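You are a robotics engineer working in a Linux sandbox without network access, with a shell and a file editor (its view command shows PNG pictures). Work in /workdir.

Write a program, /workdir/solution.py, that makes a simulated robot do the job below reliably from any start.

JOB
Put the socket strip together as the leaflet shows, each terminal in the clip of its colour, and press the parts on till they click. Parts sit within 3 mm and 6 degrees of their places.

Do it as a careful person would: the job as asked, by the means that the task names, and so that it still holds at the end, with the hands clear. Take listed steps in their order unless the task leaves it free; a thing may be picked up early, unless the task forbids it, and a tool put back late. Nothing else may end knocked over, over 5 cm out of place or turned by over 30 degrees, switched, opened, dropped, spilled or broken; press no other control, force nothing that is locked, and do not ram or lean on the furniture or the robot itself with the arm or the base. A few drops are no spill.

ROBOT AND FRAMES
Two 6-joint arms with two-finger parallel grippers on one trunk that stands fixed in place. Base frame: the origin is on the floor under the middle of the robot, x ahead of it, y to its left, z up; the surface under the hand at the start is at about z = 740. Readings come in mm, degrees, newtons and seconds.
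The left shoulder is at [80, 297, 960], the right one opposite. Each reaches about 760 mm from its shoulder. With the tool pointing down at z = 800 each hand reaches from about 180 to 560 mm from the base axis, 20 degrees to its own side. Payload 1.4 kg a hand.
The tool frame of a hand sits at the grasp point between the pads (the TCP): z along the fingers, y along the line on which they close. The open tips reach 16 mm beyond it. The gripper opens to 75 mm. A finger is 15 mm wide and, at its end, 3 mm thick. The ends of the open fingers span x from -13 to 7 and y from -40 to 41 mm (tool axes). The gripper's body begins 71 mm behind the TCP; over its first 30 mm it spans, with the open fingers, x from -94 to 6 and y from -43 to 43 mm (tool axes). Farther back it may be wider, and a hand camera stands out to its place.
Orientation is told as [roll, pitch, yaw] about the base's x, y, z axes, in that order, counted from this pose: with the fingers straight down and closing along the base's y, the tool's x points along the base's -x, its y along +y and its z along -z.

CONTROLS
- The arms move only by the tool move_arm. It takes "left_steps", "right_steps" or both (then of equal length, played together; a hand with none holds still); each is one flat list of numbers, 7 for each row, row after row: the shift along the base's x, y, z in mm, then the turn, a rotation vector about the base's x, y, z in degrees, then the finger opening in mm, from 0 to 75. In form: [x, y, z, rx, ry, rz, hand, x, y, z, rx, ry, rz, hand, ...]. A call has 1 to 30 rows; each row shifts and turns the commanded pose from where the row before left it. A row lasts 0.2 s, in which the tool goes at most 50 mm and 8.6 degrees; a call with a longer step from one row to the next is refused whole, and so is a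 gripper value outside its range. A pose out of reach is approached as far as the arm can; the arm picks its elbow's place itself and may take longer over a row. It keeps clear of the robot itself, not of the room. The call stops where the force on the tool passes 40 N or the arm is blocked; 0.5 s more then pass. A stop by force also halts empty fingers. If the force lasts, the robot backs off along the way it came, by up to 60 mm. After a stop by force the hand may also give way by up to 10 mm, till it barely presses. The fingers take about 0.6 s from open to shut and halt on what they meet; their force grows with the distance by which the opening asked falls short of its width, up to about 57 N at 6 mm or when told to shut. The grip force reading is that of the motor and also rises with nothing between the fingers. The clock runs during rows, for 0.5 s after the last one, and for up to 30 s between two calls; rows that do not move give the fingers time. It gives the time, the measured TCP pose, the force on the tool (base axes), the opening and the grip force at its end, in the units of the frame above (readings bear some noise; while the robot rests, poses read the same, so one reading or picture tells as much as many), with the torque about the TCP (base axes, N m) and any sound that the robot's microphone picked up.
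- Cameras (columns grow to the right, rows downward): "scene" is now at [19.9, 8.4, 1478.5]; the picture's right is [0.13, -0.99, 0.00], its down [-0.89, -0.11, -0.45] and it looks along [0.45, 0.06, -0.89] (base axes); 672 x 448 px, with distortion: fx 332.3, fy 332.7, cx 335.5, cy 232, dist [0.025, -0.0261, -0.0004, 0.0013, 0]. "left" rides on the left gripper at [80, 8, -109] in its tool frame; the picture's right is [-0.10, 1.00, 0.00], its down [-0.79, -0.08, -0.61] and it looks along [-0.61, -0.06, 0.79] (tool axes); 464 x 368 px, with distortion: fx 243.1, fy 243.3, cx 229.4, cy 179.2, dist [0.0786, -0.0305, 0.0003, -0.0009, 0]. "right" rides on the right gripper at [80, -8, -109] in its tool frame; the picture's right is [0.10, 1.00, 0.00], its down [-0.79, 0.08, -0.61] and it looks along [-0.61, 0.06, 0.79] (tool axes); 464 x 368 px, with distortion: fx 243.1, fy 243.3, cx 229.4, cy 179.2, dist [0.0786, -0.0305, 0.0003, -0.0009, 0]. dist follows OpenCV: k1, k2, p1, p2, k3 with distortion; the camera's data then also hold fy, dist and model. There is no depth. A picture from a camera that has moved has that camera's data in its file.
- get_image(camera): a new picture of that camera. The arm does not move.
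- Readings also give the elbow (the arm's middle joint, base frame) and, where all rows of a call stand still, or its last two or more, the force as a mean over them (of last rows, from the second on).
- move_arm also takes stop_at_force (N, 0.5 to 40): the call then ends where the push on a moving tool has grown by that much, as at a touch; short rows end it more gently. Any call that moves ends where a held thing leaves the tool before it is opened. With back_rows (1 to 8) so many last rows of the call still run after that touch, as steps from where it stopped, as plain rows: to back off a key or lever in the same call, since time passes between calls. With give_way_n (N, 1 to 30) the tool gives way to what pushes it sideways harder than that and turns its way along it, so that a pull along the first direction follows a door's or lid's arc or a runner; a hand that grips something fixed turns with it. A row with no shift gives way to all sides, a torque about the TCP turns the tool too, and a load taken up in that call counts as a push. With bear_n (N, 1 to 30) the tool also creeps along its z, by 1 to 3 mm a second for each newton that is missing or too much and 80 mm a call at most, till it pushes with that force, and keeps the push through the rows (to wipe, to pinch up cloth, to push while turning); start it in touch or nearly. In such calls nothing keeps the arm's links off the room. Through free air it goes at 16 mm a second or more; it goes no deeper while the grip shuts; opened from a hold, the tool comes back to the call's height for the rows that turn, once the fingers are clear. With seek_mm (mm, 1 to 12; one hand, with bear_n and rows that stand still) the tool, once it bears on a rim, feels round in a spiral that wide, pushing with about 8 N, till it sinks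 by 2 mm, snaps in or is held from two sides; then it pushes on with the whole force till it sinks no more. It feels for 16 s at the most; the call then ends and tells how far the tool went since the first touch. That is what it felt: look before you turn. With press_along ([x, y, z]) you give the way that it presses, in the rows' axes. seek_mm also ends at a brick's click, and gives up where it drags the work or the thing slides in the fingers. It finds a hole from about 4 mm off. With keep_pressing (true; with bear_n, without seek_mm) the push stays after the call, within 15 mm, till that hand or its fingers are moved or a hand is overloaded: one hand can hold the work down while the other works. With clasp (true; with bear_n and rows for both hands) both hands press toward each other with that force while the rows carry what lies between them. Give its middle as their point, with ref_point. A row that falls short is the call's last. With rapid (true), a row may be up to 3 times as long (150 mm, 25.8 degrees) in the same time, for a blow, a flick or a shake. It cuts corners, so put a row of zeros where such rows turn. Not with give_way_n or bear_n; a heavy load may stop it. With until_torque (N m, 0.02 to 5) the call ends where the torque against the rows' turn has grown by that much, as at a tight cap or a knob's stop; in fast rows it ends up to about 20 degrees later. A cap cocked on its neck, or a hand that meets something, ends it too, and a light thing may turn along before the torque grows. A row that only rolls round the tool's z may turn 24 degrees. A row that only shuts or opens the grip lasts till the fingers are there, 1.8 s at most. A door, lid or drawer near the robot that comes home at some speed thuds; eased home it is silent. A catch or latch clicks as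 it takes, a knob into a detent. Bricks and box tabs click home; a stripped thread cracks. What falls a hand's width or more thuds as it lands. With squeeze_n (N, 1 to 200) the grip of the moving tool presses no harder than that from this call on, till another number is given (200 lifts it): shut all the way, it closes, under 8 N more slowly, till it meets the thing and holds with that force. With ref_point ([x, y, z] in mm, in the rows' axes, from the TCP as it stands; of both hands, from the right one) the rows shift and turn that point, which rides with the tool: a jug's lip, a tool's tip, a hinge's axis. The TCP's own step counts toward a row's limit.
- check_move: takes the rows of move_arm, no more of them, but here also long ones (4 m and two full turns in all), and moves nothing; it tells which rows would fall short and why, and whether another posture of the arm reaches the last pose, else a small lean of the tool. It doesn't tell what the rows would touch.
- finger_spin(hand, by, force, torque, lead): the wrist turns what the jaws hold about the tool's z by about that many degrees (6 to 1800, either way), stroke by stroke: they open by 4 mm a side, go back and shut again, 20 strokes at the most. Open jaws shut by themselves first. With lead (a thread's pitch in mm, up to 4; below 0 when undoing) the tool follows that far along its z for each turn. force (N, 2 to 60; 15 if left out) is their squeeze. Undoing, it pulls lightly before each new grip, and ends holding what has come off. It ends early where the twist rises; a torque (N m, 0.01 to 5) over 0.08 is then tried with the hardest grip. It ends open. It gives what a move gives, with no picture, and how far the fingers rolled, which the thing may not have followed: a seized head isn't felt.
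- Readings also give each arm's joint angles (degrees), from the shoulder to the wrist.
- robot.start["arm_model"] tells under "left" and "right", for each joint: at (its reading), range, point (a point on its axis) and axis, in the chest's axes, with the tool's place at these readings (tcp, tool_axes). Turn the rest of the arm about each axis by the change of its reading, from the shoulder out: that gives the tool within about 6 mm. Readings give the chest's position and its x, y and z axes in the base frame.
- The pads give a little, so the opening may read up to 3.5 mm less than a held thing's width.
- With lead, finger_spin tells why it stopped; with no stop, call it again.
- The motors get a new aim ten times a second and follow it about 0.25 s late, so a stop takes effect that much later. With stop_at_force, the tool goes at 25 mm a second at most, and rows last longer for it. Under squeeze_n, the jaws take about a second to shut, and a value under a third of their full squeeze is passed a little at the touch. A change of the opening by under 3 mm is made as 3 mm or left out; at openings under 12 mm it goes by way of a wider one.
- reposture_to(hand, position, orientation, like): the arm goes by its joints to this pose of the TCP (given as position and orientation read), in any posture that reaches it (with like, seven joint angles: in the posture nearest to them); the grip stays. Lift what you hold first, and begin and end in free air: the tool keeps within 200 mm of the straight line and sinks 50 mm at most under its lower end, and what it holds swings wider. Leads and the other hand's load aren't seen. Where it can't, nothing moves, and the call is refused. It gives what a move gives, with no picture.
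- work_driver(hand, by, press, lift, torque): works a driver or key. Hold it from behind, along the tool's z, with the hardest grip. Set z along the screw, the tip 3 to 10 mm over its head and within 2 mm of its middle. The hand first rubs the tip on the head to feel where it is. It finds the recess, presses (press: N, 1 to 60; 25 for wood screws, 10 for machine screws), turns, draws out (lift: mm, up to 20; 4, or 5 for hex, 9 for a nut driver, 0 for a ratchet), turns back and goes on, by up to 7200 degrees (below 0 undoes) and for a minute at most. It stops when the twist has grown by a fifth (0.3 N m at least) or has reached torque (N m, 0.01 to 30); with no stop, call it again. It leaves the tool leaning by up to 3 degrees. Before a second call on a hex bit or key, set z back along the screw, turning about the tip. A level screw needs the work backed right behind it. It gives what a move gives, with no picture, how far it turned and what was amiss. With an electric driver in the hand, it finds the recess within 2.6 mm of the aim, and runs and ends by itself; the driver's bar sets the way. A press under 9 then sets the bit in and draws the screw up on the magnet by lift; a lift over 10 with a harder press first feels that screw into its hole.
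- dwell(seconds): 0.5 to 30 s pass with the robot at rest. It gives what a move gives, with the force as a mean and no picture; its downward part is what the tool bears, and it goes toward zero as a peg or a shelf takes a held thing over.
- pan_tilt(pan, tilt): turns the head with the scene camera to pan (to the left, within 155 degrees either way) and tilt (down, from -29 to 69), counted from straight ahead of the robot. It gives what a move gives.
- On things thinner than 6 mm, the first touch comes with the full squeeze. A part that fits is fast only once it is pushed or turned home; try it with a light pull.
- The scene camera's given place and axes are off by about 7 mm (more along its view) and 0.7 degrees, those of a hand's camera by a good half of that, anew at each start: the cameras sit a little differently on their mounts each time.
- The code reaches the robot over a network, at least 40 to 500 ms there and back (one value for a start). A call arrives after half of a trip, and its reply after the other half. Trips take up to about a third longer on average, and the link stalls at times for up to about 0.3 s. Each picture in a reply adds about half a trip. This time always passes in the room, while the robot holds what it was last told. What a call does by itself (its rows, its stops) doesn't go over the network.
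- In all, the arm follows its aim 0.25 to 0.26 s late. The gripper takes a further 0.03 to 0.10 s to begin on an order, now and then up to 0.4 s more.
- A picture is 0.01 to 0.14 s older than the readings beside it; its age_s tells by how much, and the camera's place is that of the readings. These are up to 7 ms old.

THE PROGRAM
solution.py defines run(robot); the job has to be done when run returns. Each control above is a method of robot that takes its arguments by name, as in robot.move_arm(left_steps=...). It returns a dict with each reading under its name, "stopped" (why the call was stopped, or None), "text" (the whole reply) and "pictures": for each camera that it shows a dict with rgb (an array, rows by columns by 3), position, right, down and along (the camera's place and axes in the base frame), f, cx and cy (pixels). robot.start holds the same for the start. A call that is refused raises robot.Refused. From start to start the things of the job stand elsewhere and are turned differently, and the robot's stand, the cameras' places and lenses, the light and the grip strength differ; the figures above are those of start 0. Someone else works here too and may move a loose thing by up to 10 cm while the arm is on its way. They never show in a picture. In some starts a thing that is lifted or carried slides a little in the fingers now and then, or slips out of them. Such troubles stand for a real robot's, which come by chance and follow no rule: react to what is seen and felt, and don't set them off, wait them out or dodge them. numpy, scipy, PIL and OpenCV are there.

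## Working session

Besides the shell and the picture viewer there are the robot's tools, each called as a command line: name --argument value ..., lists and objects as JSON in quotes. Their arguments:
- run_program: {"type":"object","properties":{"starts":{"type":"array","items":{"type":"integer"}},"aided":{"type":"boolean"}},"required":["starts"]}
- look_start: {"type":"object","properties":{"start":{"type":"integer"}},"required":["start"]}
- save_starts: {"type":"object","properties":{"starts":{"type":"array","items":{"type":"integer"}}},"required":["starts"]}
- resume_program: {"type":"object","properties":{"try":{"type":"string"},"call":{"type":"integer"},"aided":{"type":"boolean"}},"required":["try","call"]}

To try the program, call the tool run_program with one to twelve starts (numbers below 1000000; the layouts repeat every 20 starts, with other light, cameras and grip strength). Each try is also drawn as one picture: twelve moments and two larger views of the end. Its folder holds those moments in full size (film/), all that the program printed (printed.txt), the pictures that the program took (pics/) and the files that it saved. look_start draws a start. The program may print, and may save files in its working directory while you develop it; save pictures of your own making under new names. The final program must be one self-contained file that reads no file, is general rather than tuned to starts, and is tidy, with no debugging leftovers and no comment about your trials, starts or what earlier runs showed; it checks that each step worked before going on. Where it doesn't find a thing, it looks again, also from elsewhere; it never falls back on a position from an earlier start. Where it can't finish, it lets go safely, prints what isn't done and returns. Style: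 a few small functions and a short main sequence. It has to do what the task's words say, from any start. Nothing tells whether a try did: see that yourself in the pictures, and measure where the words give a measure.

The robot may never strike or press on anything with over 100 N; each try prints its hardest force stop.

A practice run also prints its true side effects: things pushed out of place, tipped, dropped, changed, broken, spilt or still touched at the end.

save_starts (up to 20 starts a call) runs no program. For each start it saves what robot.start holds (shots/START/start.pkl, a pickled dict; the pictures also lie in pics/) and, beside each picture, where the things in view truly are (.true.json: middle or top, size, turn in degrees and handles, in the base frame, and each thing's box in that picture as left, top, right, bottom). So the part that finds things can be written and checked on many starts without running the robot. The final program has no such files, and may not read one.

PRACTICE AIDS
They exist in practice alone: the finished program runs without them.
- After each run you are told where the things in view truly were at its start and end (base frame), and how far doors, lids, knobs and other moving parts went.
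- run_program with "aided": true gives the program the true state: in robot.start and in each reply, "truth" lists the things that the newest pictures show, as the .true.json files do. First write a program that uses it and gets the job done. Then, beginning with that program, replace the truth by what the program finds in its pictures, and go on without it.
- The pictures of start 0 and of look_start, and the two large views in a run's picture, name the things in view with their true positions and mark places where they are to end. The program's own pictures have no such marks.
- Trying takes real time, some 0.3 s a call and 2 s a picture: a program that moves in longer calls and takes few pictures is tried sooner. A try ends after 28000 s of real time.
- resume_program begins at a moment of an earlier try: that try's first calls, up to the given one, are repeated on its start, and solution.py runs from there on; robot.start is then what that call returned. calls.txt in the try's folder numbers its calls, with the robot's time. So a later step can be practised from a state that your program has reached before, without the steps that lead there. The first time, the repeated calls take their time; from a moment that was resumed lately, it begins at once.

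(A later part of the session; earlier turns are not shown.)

```bash
cd /workdir; cat src/e_arm.py src/f_look.py
```

```text
# ---------------------------------------------------------------- the arms

JOINTS = [0, 1, 3, 4, 5, 6]
STIFFNESS = np.radians([80, 80, 80, 10, 10, 10])          # N m per degree
FRICTION = np.array([0.3, 1.2, 0.65, 0.5, 0.58, 0.5])     # how far a joint trails its aim
BACKLASH = np.array([0.19, 0, 0, 0.05, 0.1, 0.05])        # how far a link trails its motor
STILL = np.array([0.04, 0.05, 0.04, 0.08, 0.08, 0.15])    # smaller turns are not worth making
STRAIGHT = 14                                             # the elbow's reading when the arm is stretched
WIDE, TRAVEL = 75, 845                                    # the widest opening; a height clear of all parts


class Arm:
    """An arm that is aimed in true poses: it allows for friction, backlash and its readings' errors."""

    def __init__(self, robot, side):
        self.robot, self.side, self.reply = robot, side, robot.start
        model, chest = robot.start['arm_model'][side], np.array(robot.start['chest position'])
        self.axes = unit(np.array(model['axis'])[JOINTS])
        self.pivots = np.array(model['point'])[JOINTS] + chest
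        self.zero, self.limits = np.array(model['at'])[JOINTS], np.array(model['range'])[JOINTS]
        self.tool = self.pose_read()
        self.mount = inv(self.tool) @ Picture(robot.start['pictures'][side]).pose
        self.motors = self.links = self.aim = self.seen_at = self.zero
        self.origin, self.bias, self.bias_cov = np.eye(4), np.zeros(6), np.diag([1, 2.5, 2.5, 3, 2, 2.0]) ** 2
        self.sag, self.friction, self.way = np.zeros(6), FRICTION.copy(), np.zeros(6)
        self.opening, self.held, self.in_hand = WIDE, None, None
        self.calibrated = self.parked = self.clicked = False

    def pose_read(self):
        return pose_from_angles(self.reply[self.side + '_position'], self.reply[self.side + '_orientation'])

    def width(self):
        return self.reply[self.side + '_gripper_width']

    def force(self):
        return norm(self.reply[self.side + '_wrist_force'])

    def forward(self, joints):
        """The tool's pose, and its shift and turn per degree of each joint."""
        T, axes, pivots = np.eye(4), [], []
        for axis, pivot, angle in zip(self.axes, self.pivots, joints - self.zero):
            axes.append(T[:3, :3] @ axis)
            pivots.append(apply(T, pivot))
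            turn = pose([0, 0, 0, *(axis * angle)])
            turn[:3, 3] = pivot - apply(turn, pivot)
            T = T @ turn
        T = T @ self.tool
        return T, np.hstack([np.radians(np.cross(axes, T[:3, 3] - pivots)), axes]).T

    def pose(self, correction=0):
        return self.origin @ self.forward(self.links + self.bias + correction)[0]

    def heading(self, place):
        return np.degrees(np.arctan2(*(place[:2] - self.pivots[0, :2])[::-1]))

    def solve(self, goal, margin=0):
        """The joint angles for a true pose, or None where it is out of reach."""
        goal = inv(self.origin) @ goal
        outward = self.heading(goal[:3, 3])
        joints = np.array([outward, 30, 70, 75, 90, wrap(angles_of(goal)[2] - outward)])
        joints[[0, 5]] *= np.sign(self.axes[[0, 5], 2])
        for _ in range(14):
            T, slopes = self.forward(joints)
            error = step(T, goal)
            if norm(error) < 0.005:
                joints = joints - self.bias
                inside = (joints > self.limits[:, 0] + margin) & (joints < self.limits[:, 1] - margin)
                return joints if inside.all() and joints[2] > STRAIGHT + 8 else None
            move = np.linalg.solve(slopes, error)
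            joints = joints + move / max(1, abs(move).max() / 25)
        return None

    def send(self, aims, rest=2):
        """Leads the commanded joint angles through the aims and takes the new readings."""
        rows, poses = [], [self.forward(aim)[0] for aim in [self.aim] + aims]
        for row in map(step, poses, poses[1:]):
            count = int(max(norm(row[:3]) / 49, norm(row[3:]) / 8.5)) + 1
            rows += [row / count] * count
        rows += [np.zeros(6)] * rest
        self.aim, self.parked, width = aims[-1] if aims else self.aim, False, self.width()
        for first in range(0, len(rows), 30):
            numbers = [float(number) for row in rows[first:first + 30] for number in (*row, self.opening)]
            self.reply = self.robot.move_arm(**{self.side + '_steps': numbers})
            sound = str(self.reply.get('heard'))
            self.clicked = sound.rfind('snap') > sound.rfind('pop') or self.clicked and 'pop' not in sound
            log('!!', self.reply.get('heard'), self.reply['stopped']) if self.reply.get('heard') or self.reply['stopped'] else 0
            if self.reply['stopped']:
                break
        coarse = np.array(self.reply[self.side + '_joint angles'])[JOINTS]
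        T, slopes = self.forward(coarse)
        self.motors = coarse + np.clip(np.linalg.solve(slopes, step(T, self.pose_read())), -0.3, 0.3)
        self.links = np.clip(self.links, self.motors - BACKLASH, self.motors + BACKLASH)
        if self.reply['stopped'] or abs(self.aim - self.motors - self.sag)[1:3].max() > 4 and self.force() < 8:
            log('!! resync', self.aim - self.motors)
            self.aim = self.motors    # the robot has given up its aim
        if self.held and self.width() < width - 3:
            self.held = None
            raise Mishap('it slipped out of the fingers')

    def follow(self, poses, touch=False):
        """Moves the tool through true poses, first taking up each joint's friction where it turns round."""
        links, way, aims = self.links, self.way, [self.aim]
        for target in map(self.solve, poses):
            if target is None:
                raise Mishap('it is out of reach')
            moves = abs(target - links) > STILL
            way = np.where(moves, np.sign(target - links), way)
            lead = self.sag + way * (self.friction + BACKLASH)
            if len(aims) == 1 and (way != self.way).any():
                aims.append(np.where(moves, links + lead, aims[-1]))
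            aims.append(np.where(moves, target + lead, aims[-1]))
            links = np.where(moves, target, links)
        self.way = way
        self.send(aims[1:])
        if not touch:
            if self.reply['stopped']:
                raise Mishap('the arm was stopped on its way')
            error = (self.aim - self.motors - self.sag - way * self.friction) * (aims[-1] != aims[0])
            self.sag = self.sag + 0.25 * error
            self.friction = self.friction + 0.08 * error * way

    def go(self, goal, pace=35, touch=False):
        """Moves straight to the goal, at so many mm a row; the wrist turns the way that its range allows."""
        ends = np.array([np.r_[T[:3, 3], angles_of(T)] for T in (self.pose(), goal)])
        for end in ends:
            end[5] = self.heading(end) + wrap(end[5] - self.heading(end))
        way = ends[1] - ends[0]
        count = int(max(norm(way[:3]) / pace, norm(way[3:]) / 7.5)) + 1
        self.follow([pose_from_angles(at[:3], at[3:]) for at in np.linspace(*ends, count + 1)[1:]], touch)

    def travel(self, goal):
        """Rises, crosses over at the goal's height and arrives there."""
        if goal[2, 3] > self.pose()[2, 3] + 5:
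            self.go(at_height(self.pose(), min(goal[2, 3], TRAVEL)), 15)
        self.go(goal)

    def park(self):
        """Leaves the bench to the other arm and to the scene camera."""
        if not self.parked:
            self.travel(hand_pose(flat(240, 470 * np.sign(self.pivots[0, 1]), 950), 0))
            self.parked = True

    def bear(self, force):
        """Bears straight down on what the tool touches, with about so many newtons."""
        lead = -force * np.degrees(self.forward(self.links + self.bias)[1][2]) / 1000 / STIFFNESS
        self.way = np.sign(lead) * (abs(lead) > 1)
        self.send(list(np.linspace(self.aim, self.motors + self.sag + lead + self.way * self.friction, 4)[1:]))

    def press(self, limit):
        """Bears down harder and harder till something clicks or the limit is reached, and then lets up."""
        for force in range(10, limit + 1, 5):
            if not self.clicked:
                self.bear(force)
                log('BEAR', force, self.reply[self.side + '_wrist_force'], self.clicked)
        self.send([])
        self.bear(0)

    def grip(self, opening):
        self.opening = min(opening, WIDE)
        self.send([], rest=5)

    def picture(self):
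        return Picture(self.robot.get_image(camera=self.side)['pictures'][self.side])


# ---------------------------------------------------------------- looking with a hand's camera

def hand_picture(arm):
    picture = arm.picture()
    mask_gripper(picture, arm.mount, arm.width())
    return picture


def compare(arm, picture, thing, place, shift, turn, slide=0.2, seated=None):
    """Fits the arm's errors, a thing near a place and the held part to a picture.

    Shift, turn and slide say how unsure the last two are. The scores tell how well the thing fits,
    and how well the held part does, or else a part that is seated on the thing.
    """
    shapes, spread = [thing.shape], [shift, shift, turn]
    if arm.held or seated:
        shapes.append((arm.held or seated).shape)
        spread += [slide, 0.3, slide, 0.3, slide, 0.3]

    def poses_at(x):
        seen = inv(arm.pose(x[:6]) @ arm.mount) @ place @ flat(x[6], x[7], 0, x[8])
        if arm.held:
            return [seen, inv(arm.mount) @ pose(x[9:]) @ arm.in_hand]
        return [seen, seen @ seated.pose @ pose(x[9:])] if seated else [seen]

    cov = np.diag([0] * 6 + spread) ** 2.0
    cov[:6, :6] = arm.bias_cov + np.diag(0.08 + 0.01 * abs(arm.links - arm.seen_at)) ** 2
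    x, cov, found, expected = fit_shapes(picture, shapes, poses_at, cov, thing.ground())
    debug(picture, shapes, poses_at(x), thing.ground(), thing.kind.name, x, found / (expected + 3), expected)
    return x, cov, found / (expected + 3)


def look(arm, thing, *doubts, picture=None, seated=None):
    """Corrects the poses of the arm, of a thing and of the held part from a picture, and gives the scores."""
    x, cov, scores = compare(arm, picture or hand_picture(arm), thing, thing.pose, *doubts, seated=seated)
    if scores[0] > FITS:
        arm.bias, arm.bias_cov, arm.seen_at = arm.bias + x[:6], cov[:6, :6], arm.links
        thing.pose = thing.pose @ flat(x[6], x[7], 0, x[8])
    if arm.held and scores[1] > FITS:
        arm.in_hand = pose(x[9:]) @ arm.in_hand
    return scores


def watch(arm, thing, *doubts, picture=None):
    """Looks at a thing, and makes sure that it is still there."""
    if look(arm, thing, *doubts, picture=picture)[0] <= FITS:
        raise Mishap(f'the {thing.kind.name} is not where it was')


def sight(arm, thing):
    """Finds a part below the hand, where its place is known only roughly."""
    picture, yaw, camera = hand_picture(arm), yaw_of(thing.pose), arm.pose() @ arm.mount
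    if thing.shape.size[0] < 100:
        view = TopView(picture, camera, thing.pose[:2, 3], np.full(2, thing.shape.size.max() / 2 + 70))
        turns = np.arange(-40, 50, 10) if thing.kind is SOCKET else np.arange(-90, 90, 10)
        guesses = [view.search(thing.shape, thing.ground(), yaw + some, view.under(thing, 25))[1]
                   for some in turns.reshape(-1, 3)]
        thing.pose = max((guess for guess in [thing.pose] + guesses if guess is not None),
                         key=lambda guess: compare(arm, picture, thing, guess, 5, 5)[2][0])
    watch(arm, thing, 5, 5, picture=picture)
    if thing.kind is SOCKET:
        camera = arm.pose() @ arm.mount
        thing.pose = min((thing.pose, thing.pose @ flat(yaw=90)), key=lambda place: sample(
            picture.rgb, picture.project(apply(inv(camera) @ place, PIN_HOLES))).sum())
    if abs(wrap(yaw_of(thing.pose) - yaw)) > 45:
        raise Turned(f'the {thing.kind.name} lies at another angle')


def calibrate(arm, things):
    """Learns the errors of the arm's readings and of its camera's place from views of the long things."""
    offsets, arm.origin, arm.opening = [], np.eye(4), WIDE
    for thing in things:
        copy, seen = Thing(thing.kind, thing.pose), False
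        copy.shape = thing.shape
        for crosswise in (True, False):
            views = [at_height(copy.pose @ grasp, TRAVEL + 20) for grasp, _ in grasps(thing.kind, crosswise)]
            view = next((view for view in views if stretch(arm, view) < np.inf), None)
            if view is None:
                continue
            arm.travel(view)
            picture = arm.picture()
            mount, score = fit_mount(picture, arm.mount, arm.width())
            log('mount', score, mount[:3, 3])
            arm.mount = mount if score > FITS else arm.mount
            mask_gripper(picture, arm.mount, arm.width())
            seen |= look(arm, copy, *((3, 1) if seen else (12, 4)), picture=picture)[0] > FITS
        offsets += [thing.pose[:2, 3] - copy.pose[:2, 3]] * int(seen)
    if not offsets:
        raise Mishap(f'the {arm.side} hand sees nothing that it knows')
    arm.origin, arm.calibrated = flat(*np.mean(offsets, 0)), True
    log('calibrated', arm.side, arm.bias, offsets)
```

```bash
cd /workdir; cat src/g_work.py src/h_main.py
```

```text
# ---------------------------------------------------------------- taking, putting and inserting

# Where a part is aimed, along and across the strip, in one try after another.
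NUDGES = [(0, 0)] * 9 + [(0.7, 1), (-0.7, -1), (0, 0), (0.7, -1), (-0.7, 1)]


def grasps(kind, crosswise=False):
    """The tool's poses in a thing's frame, each with the width between the pads.

    A crosswise grasp serves only to move the thing; it takes a frame by a crossbar.
    """
    turn = kind.turn + 90 * crosswise
    bars = (-27, 27) if crosswise and kind.bar else (0,)
    width = kind.bar if crosswise and kind.bar else kind.shape.size[1 - turn // 90 % 2]
    for lean, x, half in itertools.product((15, 25, 35) if crosswise else (15, 20, 25), bars, (0, 180)):
        yield hand_pose(flat(x, 0, kind.hold, turn + half), lean) @ flat(z=-10), width


def stretch(arm, goal):
    """How awkward it is for the arm to work at a pose; infinite where it is too far."""
    joints = arm.solve(at_height(goal, max(goal[2, 3], TRAVEL)), margin=7)
    if joints is None or joints[2] < STRAIGHT + 27:
        return np.inf
    return (max(0, STRAIGHT + 55 - joints[2]) + abs(angles_of(goal)[1])) / 10


def carry(arm, place, clearance):
    """Carries the held thing to above a place, its underside so high over the table."""
    arm.travel(at_height(place, TABLE_TOP + clearance) @ inv(arm.in_hand))


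def close_on(arm, thing, width):
    arm.grip(0)
    log('closed', arm.width(), width)
    if not width - 4 < arm.width() < width + 2:
        arm.grip(width + 8)
        raise Mishap('the grasp missed')
    arm.held = thing


def pick(arm, thing, grasp, width):
    arm.opening = min(width + 24, WIDE)
    arm.travel(at_height(thing.pose @ grasp, TRAVEL))
    sight(arm, thing)
    arm.opening = min(width + 15, WIDE)
    arm.go(raised(thing.pose @ grasp, 24), 12)
    watch(arm, thing, 2, 2)
    for _ in range(3):
        arm.go(thing.pose @ grasp, 6)
        watch(arm, thing, 1.5, 1.5)
        log('grasp err', step(arm.pose(), thing.pose @ grasp))
        if norm(step(arm.pose(), thing.pose @ grasp)[:3]) < 1.3:
            break
    close_on(arm, thing, width)
    seen = inv(arm.pose()) @ thing.pose
    arm.in_hand = pose([0, 0, 0, 0, turn_of(seen @ grasp)[1], 0]) @ inv(grasp)
    arm.in_hand[[0, 2], 3] = seen[[0, 2], 3]


def release(arm):
    arm.held = None
    arm.grip(arm.width() + 6)
    arm.go(raised(arm.pose(), 25), 8)


def put(arm, place, clearance):
    """Sets the held thing down."""
    carry(arm, place, clearance)
    arm.go(raised(place, 12) @ inv(arm.in_hand), 12)
    arm.go(raised(place, -2) @ inv(arm.in_hand), 3, touch=True)
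    arm.held.pose = place
    release(arm)


def miss(arm, strip, seat):
    """How far the held part is from its seat, in the strip's axes."""
    return step(seat, inv(strip.pose) @ arm.pose() @ arm.in_hand)


def land(arm, strip, seat, nudge, flip=1):
    """Brings the held part down aslant, so that one corner dips in, slides it to the walls and rights it."""
    kind = arm.held.kind
    outward = unit(seat[:2, 3] - apply(inv(strip.pose), arm.pivots[0])[:2])
    way = np.sign(outward) * (kind.tilt != 0) * flip
    if kind is ROCKER:
        way[0] = -np.sign(seat[0, 3])
    beyond = 5.5 if kind.tilt[1] > 0 else 3

    def tool_at(slide, height, slant):
        yielding = 0.8 * np.clip(height, -4, 0) * outward    # an arm that presses down slips outward
        tilt = (slant * way * kind.tilt)[::-1] * [-1, 1]
        shift = pose([*(slide * way + yielding + nudge), kind.lead_in + height, *tilt, 0])
        return strip.pose @ flat(*seat[:3, 3]) @ shift @ flat(yaw=yaw_of(seat)) @ inv(arm.in_hand)

    arm.go(tool_at(-3, 14, 1), 8)
    watch(arm, strip, 2, 1)
    before = strip.pose
    stages = [(-3, 14, 1), (-3, 2, 1), (-3, -1.5, 1), (beyond, -3, 1), (beyond, -5, 0), (1, -7, 0)]
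    arm.follow([tool_at(*stage) for start, end, rows in zip(stages, stages[1:], (4, 2, 5, 6, 3))
                for stage in np.linspace(start, end, rows + 1)[1:]], touch=True)
    watch(arm, strip, 3, 1.5)
    log('LAND', kind.name, (int(flip < 0), *way.astype(int).tolist(), round(float(norm(step(before, strip.pose)[:2])), 1)), miss(arm, strip, seat), arm.reply[arm.side + '_wrist_force'])


def press_top(arm, strip, seat):
    """Lets go of a part that is all but home and presses on its top; takes it again unless it clicks."""
    part, holding, width = arm.held, arm.pose(), arm.width()
    release(arm)
    tips = holding @ flat(-6, 0, -15)
    tips[:3, 3] += apply(strip.pose @ seat, [0, 0, part.kind.hold]) - holding[:3, 3]
    arm.opening = width - 10
    arm.go(raised(tips, 16), 5)
    arm.follow([raised(tips, height) for height in range(12, -5, -4)], touch=True)
    arm.press(20)
    log('TOP', arm.clicked)
    arm.go(raised(holding, 25), 8)
    if not arm.clicked:
        arm.grip(width + 8)
        arm.go(holding, 5)
        close_on(arm, part, width)


def push_home(arm, strip, seat):
    """Pushes the held part down, and tells whether it went home."""
    kind, start = arm.held.kind, arm.pose()
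    arm.follow([raised(start, -z) for z in np.arange(3, max(miss(arm, strip, seat)[2], 1) + 3, 3)], touch=True)
    log('DOWN', miss(arm, strip, seat), arm.reply[arm.side + '_wrist_force'])
    arm.press(kind.push)
    look(arm, strip, 2, 1, 0.5)
    log('HOME', miss(arm, strip, seat))
    nearly = miss(arm, strip, seat)[2] < 3.5
    if nearly and not arm.clicked and kind in (SOCKET, SWITCH):
        press_top(arm, strip, seat)
    return nearly if kind is GROMMET else arm.clicked


def insert(arm, strip, seat, clearance):
    """Puts the held part on its seat; each time it lands on the rim, it is aimed better."""
    kind, arm.clicked = arm.held.kind, False
    carry(arm, strip.pose @ seat, clearance)
    watch(arm, strip, 8, 4, 0.7)
    for count, nudge in enumerate(NUDGES):
        land(arm, strip, seat, nudge, -1 if TRIALS(kind) and count % 4 == 2 else 1)
        if count >= TRIALS(kind) and miss(arm, strip, seat)[2] < kind.lead_in - 1.5 and push_home(arm, strip, seat):
            break
        arm.go(raised(arm.pose(), max(kind.lead_in + 4 - miss(arm, strip, seat)[2], 4)), 5, touch=True)
    else:
        raise Mishap('it does not go in')
    if arm.held:
        release(arm)
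    arm.go(at_height(arm.pose(), max(TRAVEL, arm.pose()[2, 3])), 15)
    seated = look(arm, strip, 3, 1.5, 0.5, seated=Thing(kind, flat(*seat[:3, 3])))[1]
    log('SEATED', seated)
    if not arm.clicked and seated <= FITS:
        raise Mishap('it did not stay in its place')


# ---------------------------------------------------------------- the job

class Bench:
    """What the robot knows of the bench, and which arm does what."""

    def __init__(self, robot):
        self.robot, self.arms = robot, [Arm(robot, side) for side in ('left', 'right')]
        self.strip = Thing(HOUSING)
        self.loose = [Thing(kind) for kind in LEAFLET for _ in kind.seats]
        self.view = self.trays = self.gap = None
        self.outdated = True

    def survey(self, pan):
        """Finds the trays, the housing and the loose parts with the scene camera."""
        for arm in self.arms:
            arm.park()
        self.robot.pan_tilt(pan=pan, tilt=60)
        picture = Picture(self.robot.get_image(camera='scene')['pictures']['scene'])
        view = self.view = TopView(picture, picture.pose, (450, 60), (300, 700))
        trays = view.trays()
        if len(trays) < 2:
            raise Mishap('the trays are not in sight')
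        self.trays = trays[0] | trays[1]
        self.gap = view.inside(cv2.findNonZero(self.trays.astype(np.uint8))) & ~self.trays
        zones = [(trays[0], TRAY), (trays[1], TRAY), (grown(self.gap | self.trays, 40) & ~self.trays, TABLE)]
        open_cells = view.shown.copy()
        for thing in [self.strip] + self.loose[::-1]:
            first, last = (-180, 180) if thing is self.strip else (-135, -45) if thing.kind is SOCKET else (-180, 0)
            yaws = range(first, last, 6 if thing.shape.size[0] > 100 else 15)
            finds = [view.search(thing.shape, ground, yaws, zone & open_cells)
                     for zone, ground in zones[2 * (thing is self.strip):]]
            likeness, place = max(finds, key=lambda find: find[0])
            thing.pose = place if likeness > 0.45 else None
            log('survey', thing.kind.name, likeness, place[:3, 3], yaw_of(place))
            if thing.pose is not None:
                open_cells &= ~view.under(thing, 12)
        if self.strip.pose is None:
            raise Mishap('the housing is not in sight')

    def found(self, kind=None):
        return [part for part in self.loose if part.pose is not None and kind in (None, part.kind)]

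    def clearance(self):
        return max(self.strip.shape.size[2], 38) + 22

    def use(self, arm):
        for other in self.arms:
            if other is not arm:
                other.park()
        if not arm.calibrated:
            calibrate(arm, [part for part in self.found() if part.kind.bar] + [self.strip])

    def spots(self, thing):
        """Flat, free places for a thing whose length lies along the base's y."""
        blocked = ~grown(self.trays | self.gap, 5 if thing is self.strip else 28)
        blocked |= grown(self.trays, 6) & grown(~self.trays, 10)
        for other in self.found() + [self.strip]:
            blocked |= self.view.under(other, 4) & (other is not thing)
        free = ~grown(blocked, thing.shape.size[1] / 2 + 22, thing.shape.size[0] / 2 + 12)
        free &= ~self.trays | (thing is not self.strip)
        points = np.where(self.trays[..., None], self.view.points + [0, 0, TRAY_FLOOR - TABLE_TOP], self.view.points)
        return [flat(*point, -90) for point in points[::3, ::3][free[::3, ::3]]]

    def plan(self, kind, start, ends, crosswise=(False,)):
        """The easiest way for one arm to take a thing from its place to one of the ends, or None."""
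        plans = []
        for arm, across in itertools.product(self.arms, crosswise):
            for grasp, width in grasps(kind, across):
                taking = stretch(arm, start @ grasp) + across
                if taking < np.inf and width < WIDE - 8:
                    plans += [(taking + stretch(arm, end @ grasp) + abs(turn_of(end @ inv(start))[2]) // 120 * 3,
                               arm, grasp, width, end) for end in ends]
        return min((plan for plan in plans if plan[0] < np.inf), key=lambda plan: plan[0], default=None)

    def insertion(self, kind, start, seat):
        return self.plan(kind, start, [self.strip.pose @ seat @ flat(yaw=half) for half in (0, 180)])

    def move(self, thing, spots, suits):
        """Moves a thing to the first of the spots that suits and is in reach, and tells whether it did."""
        for spot in spots[:300:3]:
            halves = (0,) if thing is self.strip else (0, 180)
            plan = suits(spot) and self.plan(thing.kind, thing.pose, [spot @ flat(yaw=h) for h in halves], (False, True))
            if plan:
                _, arm, grasp, width, end = plan
                log('=== move', thing.kind.name, arm.side, plan[0], thing.pose[:2, 3], end[:2, 3], angles_of(thing.pose @ grasp))
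                self.use(arm)
                pick(arm, thing, grasp, width)
                put(arm, end, self.clearance())
                return True
        return False

    def farthest(self, place, arms):
        return max(norm(place[:2, 3] - arm.pivots[0, :2]) for arm in arms)

    def reached(self, place, arm):
        """The kinds of parts that an arm can put on a housing at this place."""
        return [kind for kind in LEAFLET if all(
            any(stretch(arm, place @ seat @ grasp) < np.inf for grasp, _ in grasps(kind)) for seat in kind.seats)]

    def bring_housing(self):
        """Moves the housing nearer where that lets the arms put on the parts of their own trays."""
        def served(place):
            left, right = (self.reached(place, arm) for arm in self.arms)
            return (set(left + right) == set(LEAFLET)) + (GROMMET in left) + (SOCKET in right)

        now = served(self.strip.pose)
        half = flat(yaw=180 * (yaw_of(self.strip.pose) > 0))
        spots = sorted((spot @ half for spot in self.spots(self.strip)), key=lambda s: self.farthest(s, self.arms))
        log('served', now, served(spots[0]) if spots else None)
        if now < 3:
            self.move(self.strip, spots[:4], lambda spot: served(spot) > now)

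    def relay(self, part, seat):
        """Moves a part to where the arm that reaches its seat can take it."""
        arms = [min(self.arms, key=lambda arm: self.farthest(place, [arm])) for place in (part.pose, self.strip.pose @ seat)]
        spots = sorted(self.spots(part), key=lambda spot: max(self.farthest(spot, arms), 380)
                       + 0.1 * norm(step(spot, part.pose)[:2]))
        if not self.move(part, spots, lambda spot: self.insertion(part.kind, spot, seat)):
            raise Mishap('no arm can bring it to its place')

    def fit(self, kind, seat):
        """Puts a part of a kind on its seat."""
        def plans():
            return [(plan, part) for part in self.found(kind) if (plan := self.insertion(kind, part.pose, seat))]

        if not self.found(kind):
            raise Mishap('it is not in sight')
        if not plans():
            self.relay(min(self.found(kind), key=lambda part: norm(step(part.pose, self.strip.pose)[:2])), seat)
        (cost, arm, grasp, width, end), part = min(plans(), key=lambda item: item[0][0])
        log('=== fit', kind.name, arm.side, cost, angles_of(part.pose @ grasp), angles_of(end @ grasp))
        seat = inv(self.strip.pose) @ end
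        self.use(arm)
        pick(arm, part, grasp, width)
        insert(arm, self.strip, seat, self.clearance())
        self.loose.remove(part)
        self.strip.add(kind, seat)

    def let_go(self):
        """Puts back what a hand still holds."""
        for arm in self.arms:
            if arm.held:
                put(arm, arm.held.pose, self.clearance())

    def attempt(self, name, action, *arguments):
        """Does a step, and after a mishap looks at the bench anew and does it again."""
        for pan in (5, 5, 5, 20, -10, 5):
            try:
                if self.outdated:
                    self.let_go()
                    self.survey(pan)
                self.outdated = False
                action(*arguments)
                return True
            except (Mishap, self.robot.Refused) as mishap:
                self.outdated = not isinstance(mishap, Turned)
                print(f'{name}: {mishap}')
                log('MISHAP', name, mishap)
        return False


def run(robot):
    bench = Bench(robot)
    steps = [('housing', bench.bring_housing)]
    steps += [(kind.name, bench.fit, kind, seat) for kind in LEAFLET for seat in kind.seats]
    while steps and bench.attempt(*steps[0]):
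        steps.pop(0)
    bench.attempt('hands', bench.let_go)
    for arm in bench.arms:
        arm.park()
    print('not done: ' + ', '.join(name for name, *_ in steps) if steps else 'the socket strip is together')
```

```bash
cd /workdir; cat dev/build.sh dev/x5.py dev/x7.py dev/sc.py dev/sm.py dev/hm.py dev/ld.py dev/v.py; ls runs | tail; ls runs/024_start7 | head
```

```text
#!/bin/bash
cd /workdir; cat src/[a-y]_*.py dev/dbg.py > solution.py
if [ -n "$2" ]; then python -c "
import zlib,base64,sys
print('BLOB =',base64.b64encode(zlib.compress(open('$2','rb').read())))" >> solution.py; fi
cat dev/$1 >> solution.py; python -c "import solution"
_attempt = Bench.attempt
def attempt(self, name, action, *a):
    checkpoint(str(12 - len(self.loose)), self)
    return _attempt(self, name, action, *a)
Bench.attempt = attempt
if 'BLOB' in globals():
    def run(robot):
        bench = restore(BLOB)
        steps = [(kind.name, bench.fit, kind, seat) for kind in LEAFLET for seat in kind.seats][12 - len(bench.loose):]
        while steps and bench.attempt(*steps[0]):
            steps.pop(0)
        bench.let_go()
        for arm in bench.arms: arm.park()
        print('left', len(steps))
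run = harness(run)
def TRIALS(kind): return 7 if kind in (GROMMET, ROCKER, COVER) else 3
_attempt = Bench.attempt
def attempt(self, name, action, *a):
    checkpoint(str(12 - len(self.loose)), self)
    return _attempt(self, name, action, *a)
Bench.attempt = attempt
if 'BLOB' in globals():
    def run(robot):
        bench = restore(BLOB)
        steps = [(kind.name, bench.fit, kind, seat) for kind in LEAFLET for seat in kind.seats][12 - len(bench.loose):]
        while steps and bench.attempt(*steps[0]):
            steps.pop(0)
        bench.let_go()
        for arm in bench.arms: arm.park()
        print('left', len(steps))
run = harness(run)
# sc.py run : per part, outcomes of landings (true z below lead-in = in)
import sys,subprocess,re,glob
LI={'terminal':4.5,'grommet':22,'carrier':6,'socket':16,'switch':16,'rocker':6,'cover':14.5}
for d in sorted(glob.glob(f'/workdir/runs/{sys.argv[1]}*')):
    d=d.split('/')[-1];print('##',d);line=''
    for l in subprocess.run(['python','/workdir/dev/ld.py',d],capture_output=True,text=True).stdout.split('\n'):
        if '===' in l:
            print(line);w=l.split();line=w[0]+' '+w[3][:7]+':';k=[x for x in LI if x in l];k=k[0] if k else None
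        elif 'T[' in l and 'HOME' not in l:
            t=[float(x) for x in re.search(r'T\[(.*?)\]',l).group(1).split()];a=re.search(r'\((.*?)\)',l).group(1).split(', ')
            line+=f' {a[0]}'+(f'in{t[2]:.0f}' if t[2]<LI[k]-1.9 else f'X({t[0]:.0f},{t[1]:.0f},{t[2]:.0f})')+(f'm{a[3]}' if float(a[3])>2.5 else '')
    print(line)
# sm.py run : one line per attempt
import sys,glob,re
for d in sorted(glob.glob(f'/workdir/runs/{sys.argv[1]}*')):
    print('##',d.split('/')[-1]);line=''
    for l in open(d+'/log.txt'):
        l=l.strip();n=l.split(' ')[0]
        if '===' in l:
            if line: print(line)
            w=l.split();line=' '.join([n]+[x for x in w[2:6] if x[0].isalpha()])+': '
        elif 'LAND' in l: line+='L'
        elif 'DOWN' in l: line+='d'
        elif 'BEAR' in l and 'True' in l: line+='!'+l.split()[2]+' '
        elif 'TOP' in l: line+='T'
        elif 'SEATED' in l: line+=' s'+l.split()[2]
        elif 'MISHAP' in l: line+=' '+n+' M:'+l.split('MISHAP')[1]
        elif '!!' in l and 'snap None' not in l: line+=' <'+l[:60]+'>'
    print(line)
import pickle,numpy as np,sys,glob
np.set_printoptions(linewidth=200,suppress=True,precision=1)
C=pickle.load(open(glob.glob(f'/workdir/runs/{sys.argv[1]}*')[0]+'/calls.pkl','rb'))
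for n,name,kw,o in C:
    if int(sys.argv[2])<=n<=int(sys.argv[3]) and name=='move_arm':
        s='left' if 'left_steps' in kw else 'right';r=np.array(kw[s+'_steps']).reshape(-1,7)
        T=o.get('truth') or []
        H=[(t['name'][-6:],t['centre'],t['yaw'],t['tilt']) for t in T if any(k in t['name'] for k in sys.argv[4:])]
        print(n,len(r),o[s+'_position'],o[s+'_orientation'],o[s+'_wrist_force'],str(H).replace('.0',''),o.get('heard') or '')
# ld.py run [from to] : landings against the truth
import sys,glob,pickle,re,numpy as np
np.set_printoptions(linewidth=200,suppress=True,precision=1,formatter={'float':lambda x:'%5.1f'%x})
d=glob.glob(f'/workdir/runs/{sys.argv[1]}*')[0];C={n:o for n,_,_,o in pickle.load(open(d+'/calls.pkl','rb'))}
lo,hi=(int(sys.argv[2]),int(sys.argv[3])) if len(sys.argv)>2 else (0,1e9)
S={'brown':([-50],4),'green':([0],4),'blue':([50],4),'grommet':([-93.5,93.5],14),'carrier':([0],32),'socket':([-54,54],30),'switch':([0],30),'rocker':([-12,12],51),'cover':([0],46)}
N={'brown':'brown terminal','green':'green terminal','blue':'blue terminal','socket':'socket module','switch':'switch module'}
def tru(n,k):
    T=C[n].get('truth') or [];H=[t for t in T if 'housing' in t['name']]
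    if not H: return ''
    H=H[0];a=np.radians(H['yaw']);R=np.array([[np.cos(a),np.sin(a)],[-np.sin(a),np.cos(a)]])
    P=[t for t in T if N.get(k,k) in t['name'] and 'tray' not in t['name'] and np.hypot(*(np.array(t['centre'][:2])-H['centre'][:2]))<120]
    if not P: return ''
    t=max(P,key=lambda t:t['foot_top_z'][0]);p=R@(np.array(t['centre'][:2])-H['centre'][:2])
    x=min(S[k][0],key=lambda x:abs(x-p[0]))
    return f"T{np.array([p[0]-x,p[1],t['foot_top_z'][0]-740-S[k][1]])} yaw {(t['yaw']-H['yaw']+45)%90-45:.0f} tilt {t['tilt']}"
near=sc=''
for l in open(d+'/log.txt'):
    n=int(l[1:l.index(']')])
    if not lo<=n<=hi: continue
    A=[np.array([float(x) for x in s.replace(',',' ').split()]) for s in re.findall(r'\[([-\d\., e]+)\]',l[l.index(']'):])]
    if '===' in l: print(l.strip()[:100]);k=l.split()[3]
    elif ' near ' in l: near=A[0][:3]
    elif re.search(r' fit \d',l): sc=l.split()[2]+' '+' '.join('%.2f'%x for x in A[1])
    elif 'LAND' in l: print(n,re.search(r'\(.*\)',l).group().ljust(10),'est',A[0][[0,1,2,5]],'F%4.1f'%A[1][2],tru(n,k),'|',sc)
    elif 'HOME' in l: print(n,'HOME'.ljust(35),'est',A[0][[0,1,2,5]],'     ',tru(n,k),'|',sc)
# usage: v.py run scale idx...   draws fits
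import sys,pickle,glob
a=sys.argv[1:];__name__='x';exec(open('/workdir/dev/t1.py').read())
F=pickle.load(open(glob.glob(f'/workdir/runs/{a[0]}*')[0]+'/fits.pkl','rb'));sc=float(a[1]);ims=[]
crop=None;raw=False
for k in a[2:]:
    if k[0]=='c': crop=[int(x) for x in k[1:].split(',')] if k[1:] else None;continue
    if k=='r': raw=not raw;continue
    n,name,d,mask,boxes,poses,g=F[int(k)];p=Picture(d);p.mask=mask
    hand=d['rgb'].shape[1]<500
    im=overlay(p,[Shape(b) for b in boxes],poses,g,sc,None if crop else 15,hand)
    if raw: im=cv2.resize(np.ascontiguousarray(d['rgb']),None,fx=sc,fy=sc,interpolation=cv2.INTER_CUBIC);im=im[::-1,::-1] if hand else im
    if crop: im=im[int(crop[1]*sc):int(crop[3]*sc),int(crop[0]*sc):int(crop[2]*sc)]
    im=np.ascontiguousarray(im);cv2.putText(im,k,(3,14),0,.5,(0,255,255),1);ims.append(im)
tile(ims,'/workdir/pics/m0.png',1600)
019_start5
020_start5
021_start14
021_start5
022_start14
022_start5
023_start14
023_start5
024_start1
024_start7
calls.pkl
calls.txt
ck_0_0.pkl
ck_0_27.pkl
ck_10_570.pkl
ck_11_738.pkl
ck_12_886.pkl
ck_1_82.pkl
ck_2_125.pkl
ck_3_164.pkl
```

View /workdir/start0/pics/000_scene.png

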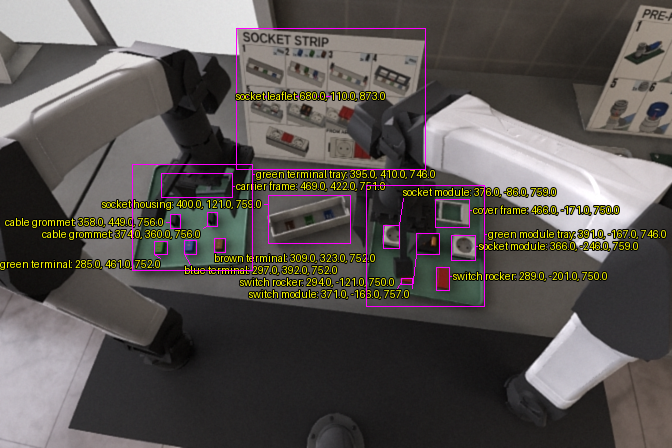

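```bash
cd /workdir; cat dev/dbg.py; python dev/sc.py 023; python dev/sc.py 024; python dev/sm.py 024
```

```text
# ---- development aids
import pickle, sys, traceback
np.set_printoptions(linewidth=200, suppress=True, precision=2)
class Rec:
    def __init__(s, robot):
        s.r = robot; s.start = robot.start; s.Refused = robot.Refused; s.n = 0; s.log = []; s.t = 0
    def __getattr__(s, name):
        if name.startswith('__'): raise AttributeError(name)
        def call(**kw):
            o = getattr(s.r, name)(**kw); s.n += 1; s.t = o.get('time', s.t)
            s.log.append((s.n, name, kw, {k: v for k, v in o.items() if k != 'pictures'}))
            return o
        return call
REC = [None]; LOG = []; SHOTS = []
def log(*a):
    LOG.append(f'[{REC[0].n if REC[0] else 0}] ' + ' '.join(f'{x:.2f}' if isinstance(x, float) else str(x) for x in a))
def debug(picture, shapes, poses, ground, name, x, scores, expected):
    log('   fit', len(SHOTS), name, x, 'score', scores, expected.round())
    SHOTS.append((REC[0].n, name, picture.data, picture.mask, [s.boxes for s in shapes], poses, ground))
LAGS = []
def lagged(arm, aims, before, touch, links):
    LAGS.append(dict(n=REC[0].n, side=arm.side, moved=aims[-1] != aims[0], way=arm.way, lag=arm.aim - arm.motors, before=before, q=arm.motors, touch=touch, rows=len(aims), err=arm.links - links, held=arm.held and arm.held.kind.name))
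class _P(pickle.Pickler):
    def persistent_id(s, o):
        if isinstance(o, Rec): return 'robot'
        if isinstance(o, type) and globals().get(o.__name__) is o: return 'class ' + o.__name__
        if isinstance(o, Shape):
            for k, v in globals().items():
                if v is o: return 'class ' + k
            for i, v in enumerate([HOUSING] + LEAFLET):
                if v.shape is o: return 'shape %d' % i
        if isinstance(o, Kind): return 'kind %d' % ([HOUSING] + LEAFLET).index(o)
    def reducer_override(s, o):
        if not isinstance(o, type) and globals().get(type(o).__name__) is type(o) and hasattr(o, '__dict__'):
            return object.__new__, (type(o),), o.__dict__
        return NotImplemented
class _U(pickle.Unpickler):
    def persistent_load(s, p):
        if p == 'robot': return REC[0]
        if p[0] == 'c': return globals()[p[6:]]
        k = ([HOUSING] + LEAFLET)[int(p.split()[1])]
        return k if p[0] == 'k' else k.shape
def checkpoint(name, state):
    with open(f'ck_{name}_{REC[0].n}.pkl', 'wb') as f: _P(f).dump(state)
    log('checkpoint', name)
def restore(blob):
    import io, base64, zlib
    return _U(io.BytesIO(zlib.decompress(base64.b64decode(blob)))).load()
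def show(a, tag=''):
    r = a.reply
    log(tag, 'pose', a.pose()[:3, 3], angles_of(a.pose()), 'lag', a.aim - a.motors, 'F', r[a.side + '_wrist_force'], 'w', a.width(), r['stopped'] or '', [l for l in r['text'].split('\n') if 'sound' in l or 'click' in l or 'reach' in l] or '')
def harness(main):
    def run(robot):
        REC[0] = Rec(robot); LOG.clear(); SHOTS.clear(); LAGS.clear()
        try: main(REC[0])
        except Exception: traceback.print_exc(file=sys.stdout)
        open('log.txt', 'w').write('\n'.join(LOG) + '\n')
        pickle.dump(LAGS, open('lags.pkl', 'wb')); pickle.dump(SHOTS, open('fits.pkl', 'wb')); pickle.dump(REC[0].log, open('calls.pkl', 'wb'))
    return run
def truth(robot, name):
    return [flat(*t['centre'][:2], t['foot_top_z'][0], t['yaw']) for t in robot.start['truth'] if name in t['name'] and 'tray' not in t['name']]
## 023_start14

[4] brown: 0X(-4,-2,5) 1in1m3.0 0in1 1in1m3.4 0in1 1in1
[61] green: 0in1 1in1m4.2 0X(2,-1,5) 1in1 0X(1,0,4) 1in1m3.0
[110] blue: 0X(-0,4,5) 1X(-2,1,5)m3.1 0X(-0,3,5) 1in1 0X(-1,1,4) 1in1m2.6
[159] grommet: 0X(-1,3,22) 1X(0,3,22)m3.9 0X(3,4,23) 1X(1,3,23) 0X(0,2,22) 1in14m2.6
[211] grommet: 0X(-0,4,22) 1X(-0,2,21) 0X(3,5,24) 1X(2,4,24) 0X(0,3,23) 1X(0,2,22) 0X(0,3,22) 1X(2,3,23) 0X(1,5,22) 1X(5,10,24) 0X(1,7,23) 1X(0,1,22) 0X(0,2,22) 1X(1,4,23) 0X(0,3,23) 1X(1,4,23)
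[315] grommet: 0in6 1X(2,1,21) 0X(4,5,23) 1X(0,4,23) 0X(1,5,22) 1X(2,4,22) 0X(2,1,22) 1X(1,6,22) 0X(2,3,22) 1X(2,3,22) 0X(2,4,22) 1X(1,6,22) 0X(0,6,22) 1X(0,5,22) 0X(0,7,23) 1X(0,5,22)
[417] grommet: 0X(-1,5,22) 1X(0,4,22) 0X(4,4,23) 1X(2,5,23) 0X(0,2,22) 1X(1,6,22) 0X(1,7,23) 1X(2,3,22) 0X(2,4,22) 1X(1,6,22) 0X(2,2,22) 1X(2,4,22) 0X(1,6,23) 1X(2,6,23) 0X(1,6,22) 1X(0,7,23)
[521] grommet: 0X(0,5,22) 1X(0,5,22) 0X(2,3,23) 1X(0,3,23)m2.6 0X(1,4,22) 1X(1,5,22) 0X(0,4,22) 1X(1,6,23) 0X(0,5,23) 1X(6,8,24) 0X(1,5,23) 1X(5,8,24) 0X(1,4,22) 1X(1,4,22) 0X(2,8,24) 1X(5,10,24)
[623] grommet: 0X(0,3,22) 1X(2,6,23) 0X(0,3,22) 1X(3,3,23) 0X(0,2,22) 1X(1,5,23) 0X(1,5,22) 1X(1,3,22) 0X(0,5,22) 1X(0,2,22) 0X(-0,0,21) 1X(0,3,22) 0X(0,1,22) 1X(0,4,22) 0X(0,3,22) 1X(1,3,23)
[725] grommet: 0X(0,2,22) 1X(-3,3,24) 0X(2,4,24) 1X(-0,2,22) 0X(0,4,22) 1X(1,5,23) 0X(0,4,22) 1X(0,4,22) 0X(0,2,22) 1X(1,5,22) 0in14
[802] carrier: 0in1m3.0 1X(7,11,6) 0in1 1in1 0in1m3.7 1in1m2.8
[856] socket: 0in9 1in10 0in9 1in9m2.8 0in9 1in9
[909] socket: 0in6 1in4 0X(-0,3,15) 1X(2,2,15) 0in8 1in7
[972] switch: 0in2 1in4 0X(1,1,15) 1in14 0in6 1in7
[1023] rocker: 0X(4,-2,7)m9.1 1in4m7.9
[1057] rocker: 0X(0,-4,7)m8.3 1X(-2,-5,7)m9.4 0X(1,1,7) 1X(-0,-0,6) 0in2 1X(-0,-1,6)m6.5 0X(1,-1,6)m4.8 1X(1,-0,6)m6.4 0X(1,-0,6)m3.8 1in2m5.1
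[1130] rocker: 0X(1,1,5)m6.9 1X(1,0,5)m7.3
[1166] rocker: 0X(1,0,5)m5.0 1X(1,5,6)m6.2 0X(-4,3,12) 1X(-3,4,12) 0X(2,2,6)m5.1 1X(2,1,6)m7.8 0X(2,-0,6)m6.1 1X(5,0,6)m8.6 0X(4,1,7)m5.9 1X(2,1,6)m7.5 0X(2,-1,6)m4.6 1X(3,1,6)m7.7 0X(3,-0,6)m5.9 1X(3,1,7)m7.7 0X(3,-1,7)m6.2 1X(4,1,7)m8.2
[1268] rocker: 0in3m5.9 1X(1,-0,5)m6.0
[1302] rocker: 0X(-0,1,5)m3.0 1X(2,2,7)m6.8
## 023_start5

[4] housing:
[28] brown: 0X(-2,-1,5) 1in1 0X(-2,2,5) 1in2m3.4 0X(-2,-1,5) 1in1
[91] green: 0in1 1in1m3.6 0X(2,3,5) 1in1 0in1 1in1m3.7
[140] blue: 0in1 1in1m3.8 0X(2,3,5) 1X(0,1,5) 0in1 1in1m4.7
[189] grommet:
[197] grommet:
[199] grommet:
[205] grommet:
[207] grommet:
[213] grommet:
## 024_start1

[4] housing:
[27] brown: 0X(-4,-1,5) 0X(-3,-1,5) 1in1m6.0 0X(-2,-3,5) 0X(-3,-3,5) 0X(-3,-2,5) 1in1m6.5
[82] green: 0X(-3,-2,5) 0X(-3,-2,5) 1in1m6.1 0X(-3,-2,5) 0X(-3,-2,5) 0X(-3,-2,5) 1in1m6.6
[138] blue: 0in1m2.6 0in1 1in1m4.9 0in1m3.1
[179] grommet: 0in13 0in14 1in13 0in13 0in12 0in13 1in13 0in12
[241] grommet: 0X(0,4,22) 0X(0,5,22) 1X(1,5,22) 0X(-0,2,22) 0X(-0,3,22) 0X(0,2,22) 1X(-0,1,22) 0X(2,1,24) 0X(-0,1,21) 0X(4,2,24) 1in16
[314] carrier: 0in1m2.7 0in1m3.0 1in1m5.8 0in1m3.1 0in1 0in1m2.8 1in1m4.5 0in1m2.8
## 024_start7

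[4] housing:
[27] brown: 0X(-3,-3,5) 0X(-2,-2,5) 1in1m6.5 0X(-2,-1,5) 0X(-3,-1,5) 0X(-4,-3,5) 1in1m5.7
[82] green: 0X(-4,1,5) 0X(-3,0,5)m2.9 1X(-2,-1,5) 0in1
[125] blue: 0in1 0in1m3.4 1in1m3.4 0in1m3.6
[164] grommet: 0X(2,-1,24) 0X(2,0,24) 1X(-0,2,22) 0X(1,-1,24) 0in19 0in14 1X(-0,2,21) 0in13
[222] grommet: 0X(6,2,24) 0X(4,1,24) 1in17 0X(3,1,24) 0in19 0X(3,-0,24) 1in15 0X(-0,4,22) 0in20 0X(3,1,24) 1in16
[295] carrier: 0in4m2.7 0in1 1in1m6.0 0in1
[339] socket: 0in3 0in3m4.2 1in9m7.3 0X(-14,4,16)m4.5 0X(-17,4,15)m9.7 0in4
[398] socket: 0in7 0in8 1in9m2.6 0in8
[441] switch: 0X(2,1,15) 0in6 1in10m3.1 0in7
[486] rocker: 0X(1,3,6) 0X(4,5,6)m3.0 1X(1,1,6) 0X(-1,2,6)m2.9 0X(-1,1,6)m2.6 0X(-1,1,6) 1X(-1,3,6) 0X(-1,1,6) 0X(0,3,6)m3.0 0X(0,3,6)m2.6 1X(-1,1,6) 0X(-1,2,6)m2.7 0X(-1,1,5)m3.1
[570] rocker: 0X(0,3,6) 0X(-1,4,6) 1in1 0X(-1,3,6) 0X(-1,2,6) 0X(-1,2,6) 1in1 0X(0,2,6) 0X(0,1,6) 0X(0,4,6) 1X(-1,1,5) 0X(0,2,6) 0X(1,1,5) 0X(-1,3,6)
[664] rocker: 0X(3,3,6) 0X(4,2,6) 1in1 0X(4,-0,6) 0X(4,-0,6)m3.1 0X(3,1,6) 1X(0,-0,5) 0X(3,-1,6) 0X(2,2,6) 0X(3,-0,6) 1in1
[738] cover: 0X(1,1,14) 0X(-1,0,16) 1X(1,2,17)m4.5
[781] cover: 0X(-1,1,14) 0X(-1,1,13) 1X(0,2,17)
[824] cover: 0in9 0in11m2.6 1X(1,2,16) 0X(1,1,16) 0in10 0in9 1X(1,1,17)m5.1 0in12
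## 024_start1
[4] move housing left: 
[27] fit brown terminal left: LLLLLLLd!15  s0.72
[82] fit green terminal left: LLLLLLLd!15  s0.85
[138] fit blue terminal left: LLLLd!15  s0.81
[179] fit grommet left: LLLLLLLLd s0.84
[241] fit grommet left: LLLLLLLLLLLd s0.86
[314] fit carrier left: LLLLdLdLdLdLd [410] M: carrier the housing is not where it was [420] M: carrier the housing is not in sight [422] M: carrier the housing is not in sight [424] M: carrier the housing is not in sight [426] M: carrier the housing is not in sight [428] M: carrier the housing is not in sight [430] M: hands the housing is not in sight [432] M: hands the housing is not in sight [434] M: hands the housing is not in sight [436] M: hands the housing is not in sight [438] M: hands the housing is not in sight [440] M: hands the housing is not in sight
## 024_start7
[4] move housing left: 
[27] fit brown terminal left: LLLLLLLd!15  s0.85
[82] fit green terminal left: LLLLd!15  s0.85
[125] fit blue terminal left: LLLLd!15  s0.80
[164] fit grommet left: LLLLLLLLd s0.84
[222] fit grommet left: LLLLLLLLLLLd s0.92
[295] fit carrier left: LLLLd!20  s0.76
[339] fit socket right: LLLLLLd!15  s0.96
[398] fit socket right: LLLLd!15  s0.96
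[441] fit switch right: LLLLd!15 T s0.87
[486] fit rocker right: LLLLLLLLLLLLLd!15  s0.92
[570] fit rocker right: LLLLLLLLLLLLLL [654] M: rocker it does not go in
[664] fit rocker right: LLLLLLLLLLLd!15  s0.90
[738] fit cover right: LLL [771] M: cover the housing is not where it was
[781] fit cover right: LLL [814] M: cover the housing is not where it was
[824] fit cover right: LLLLLLLLd!20  s0.97
```

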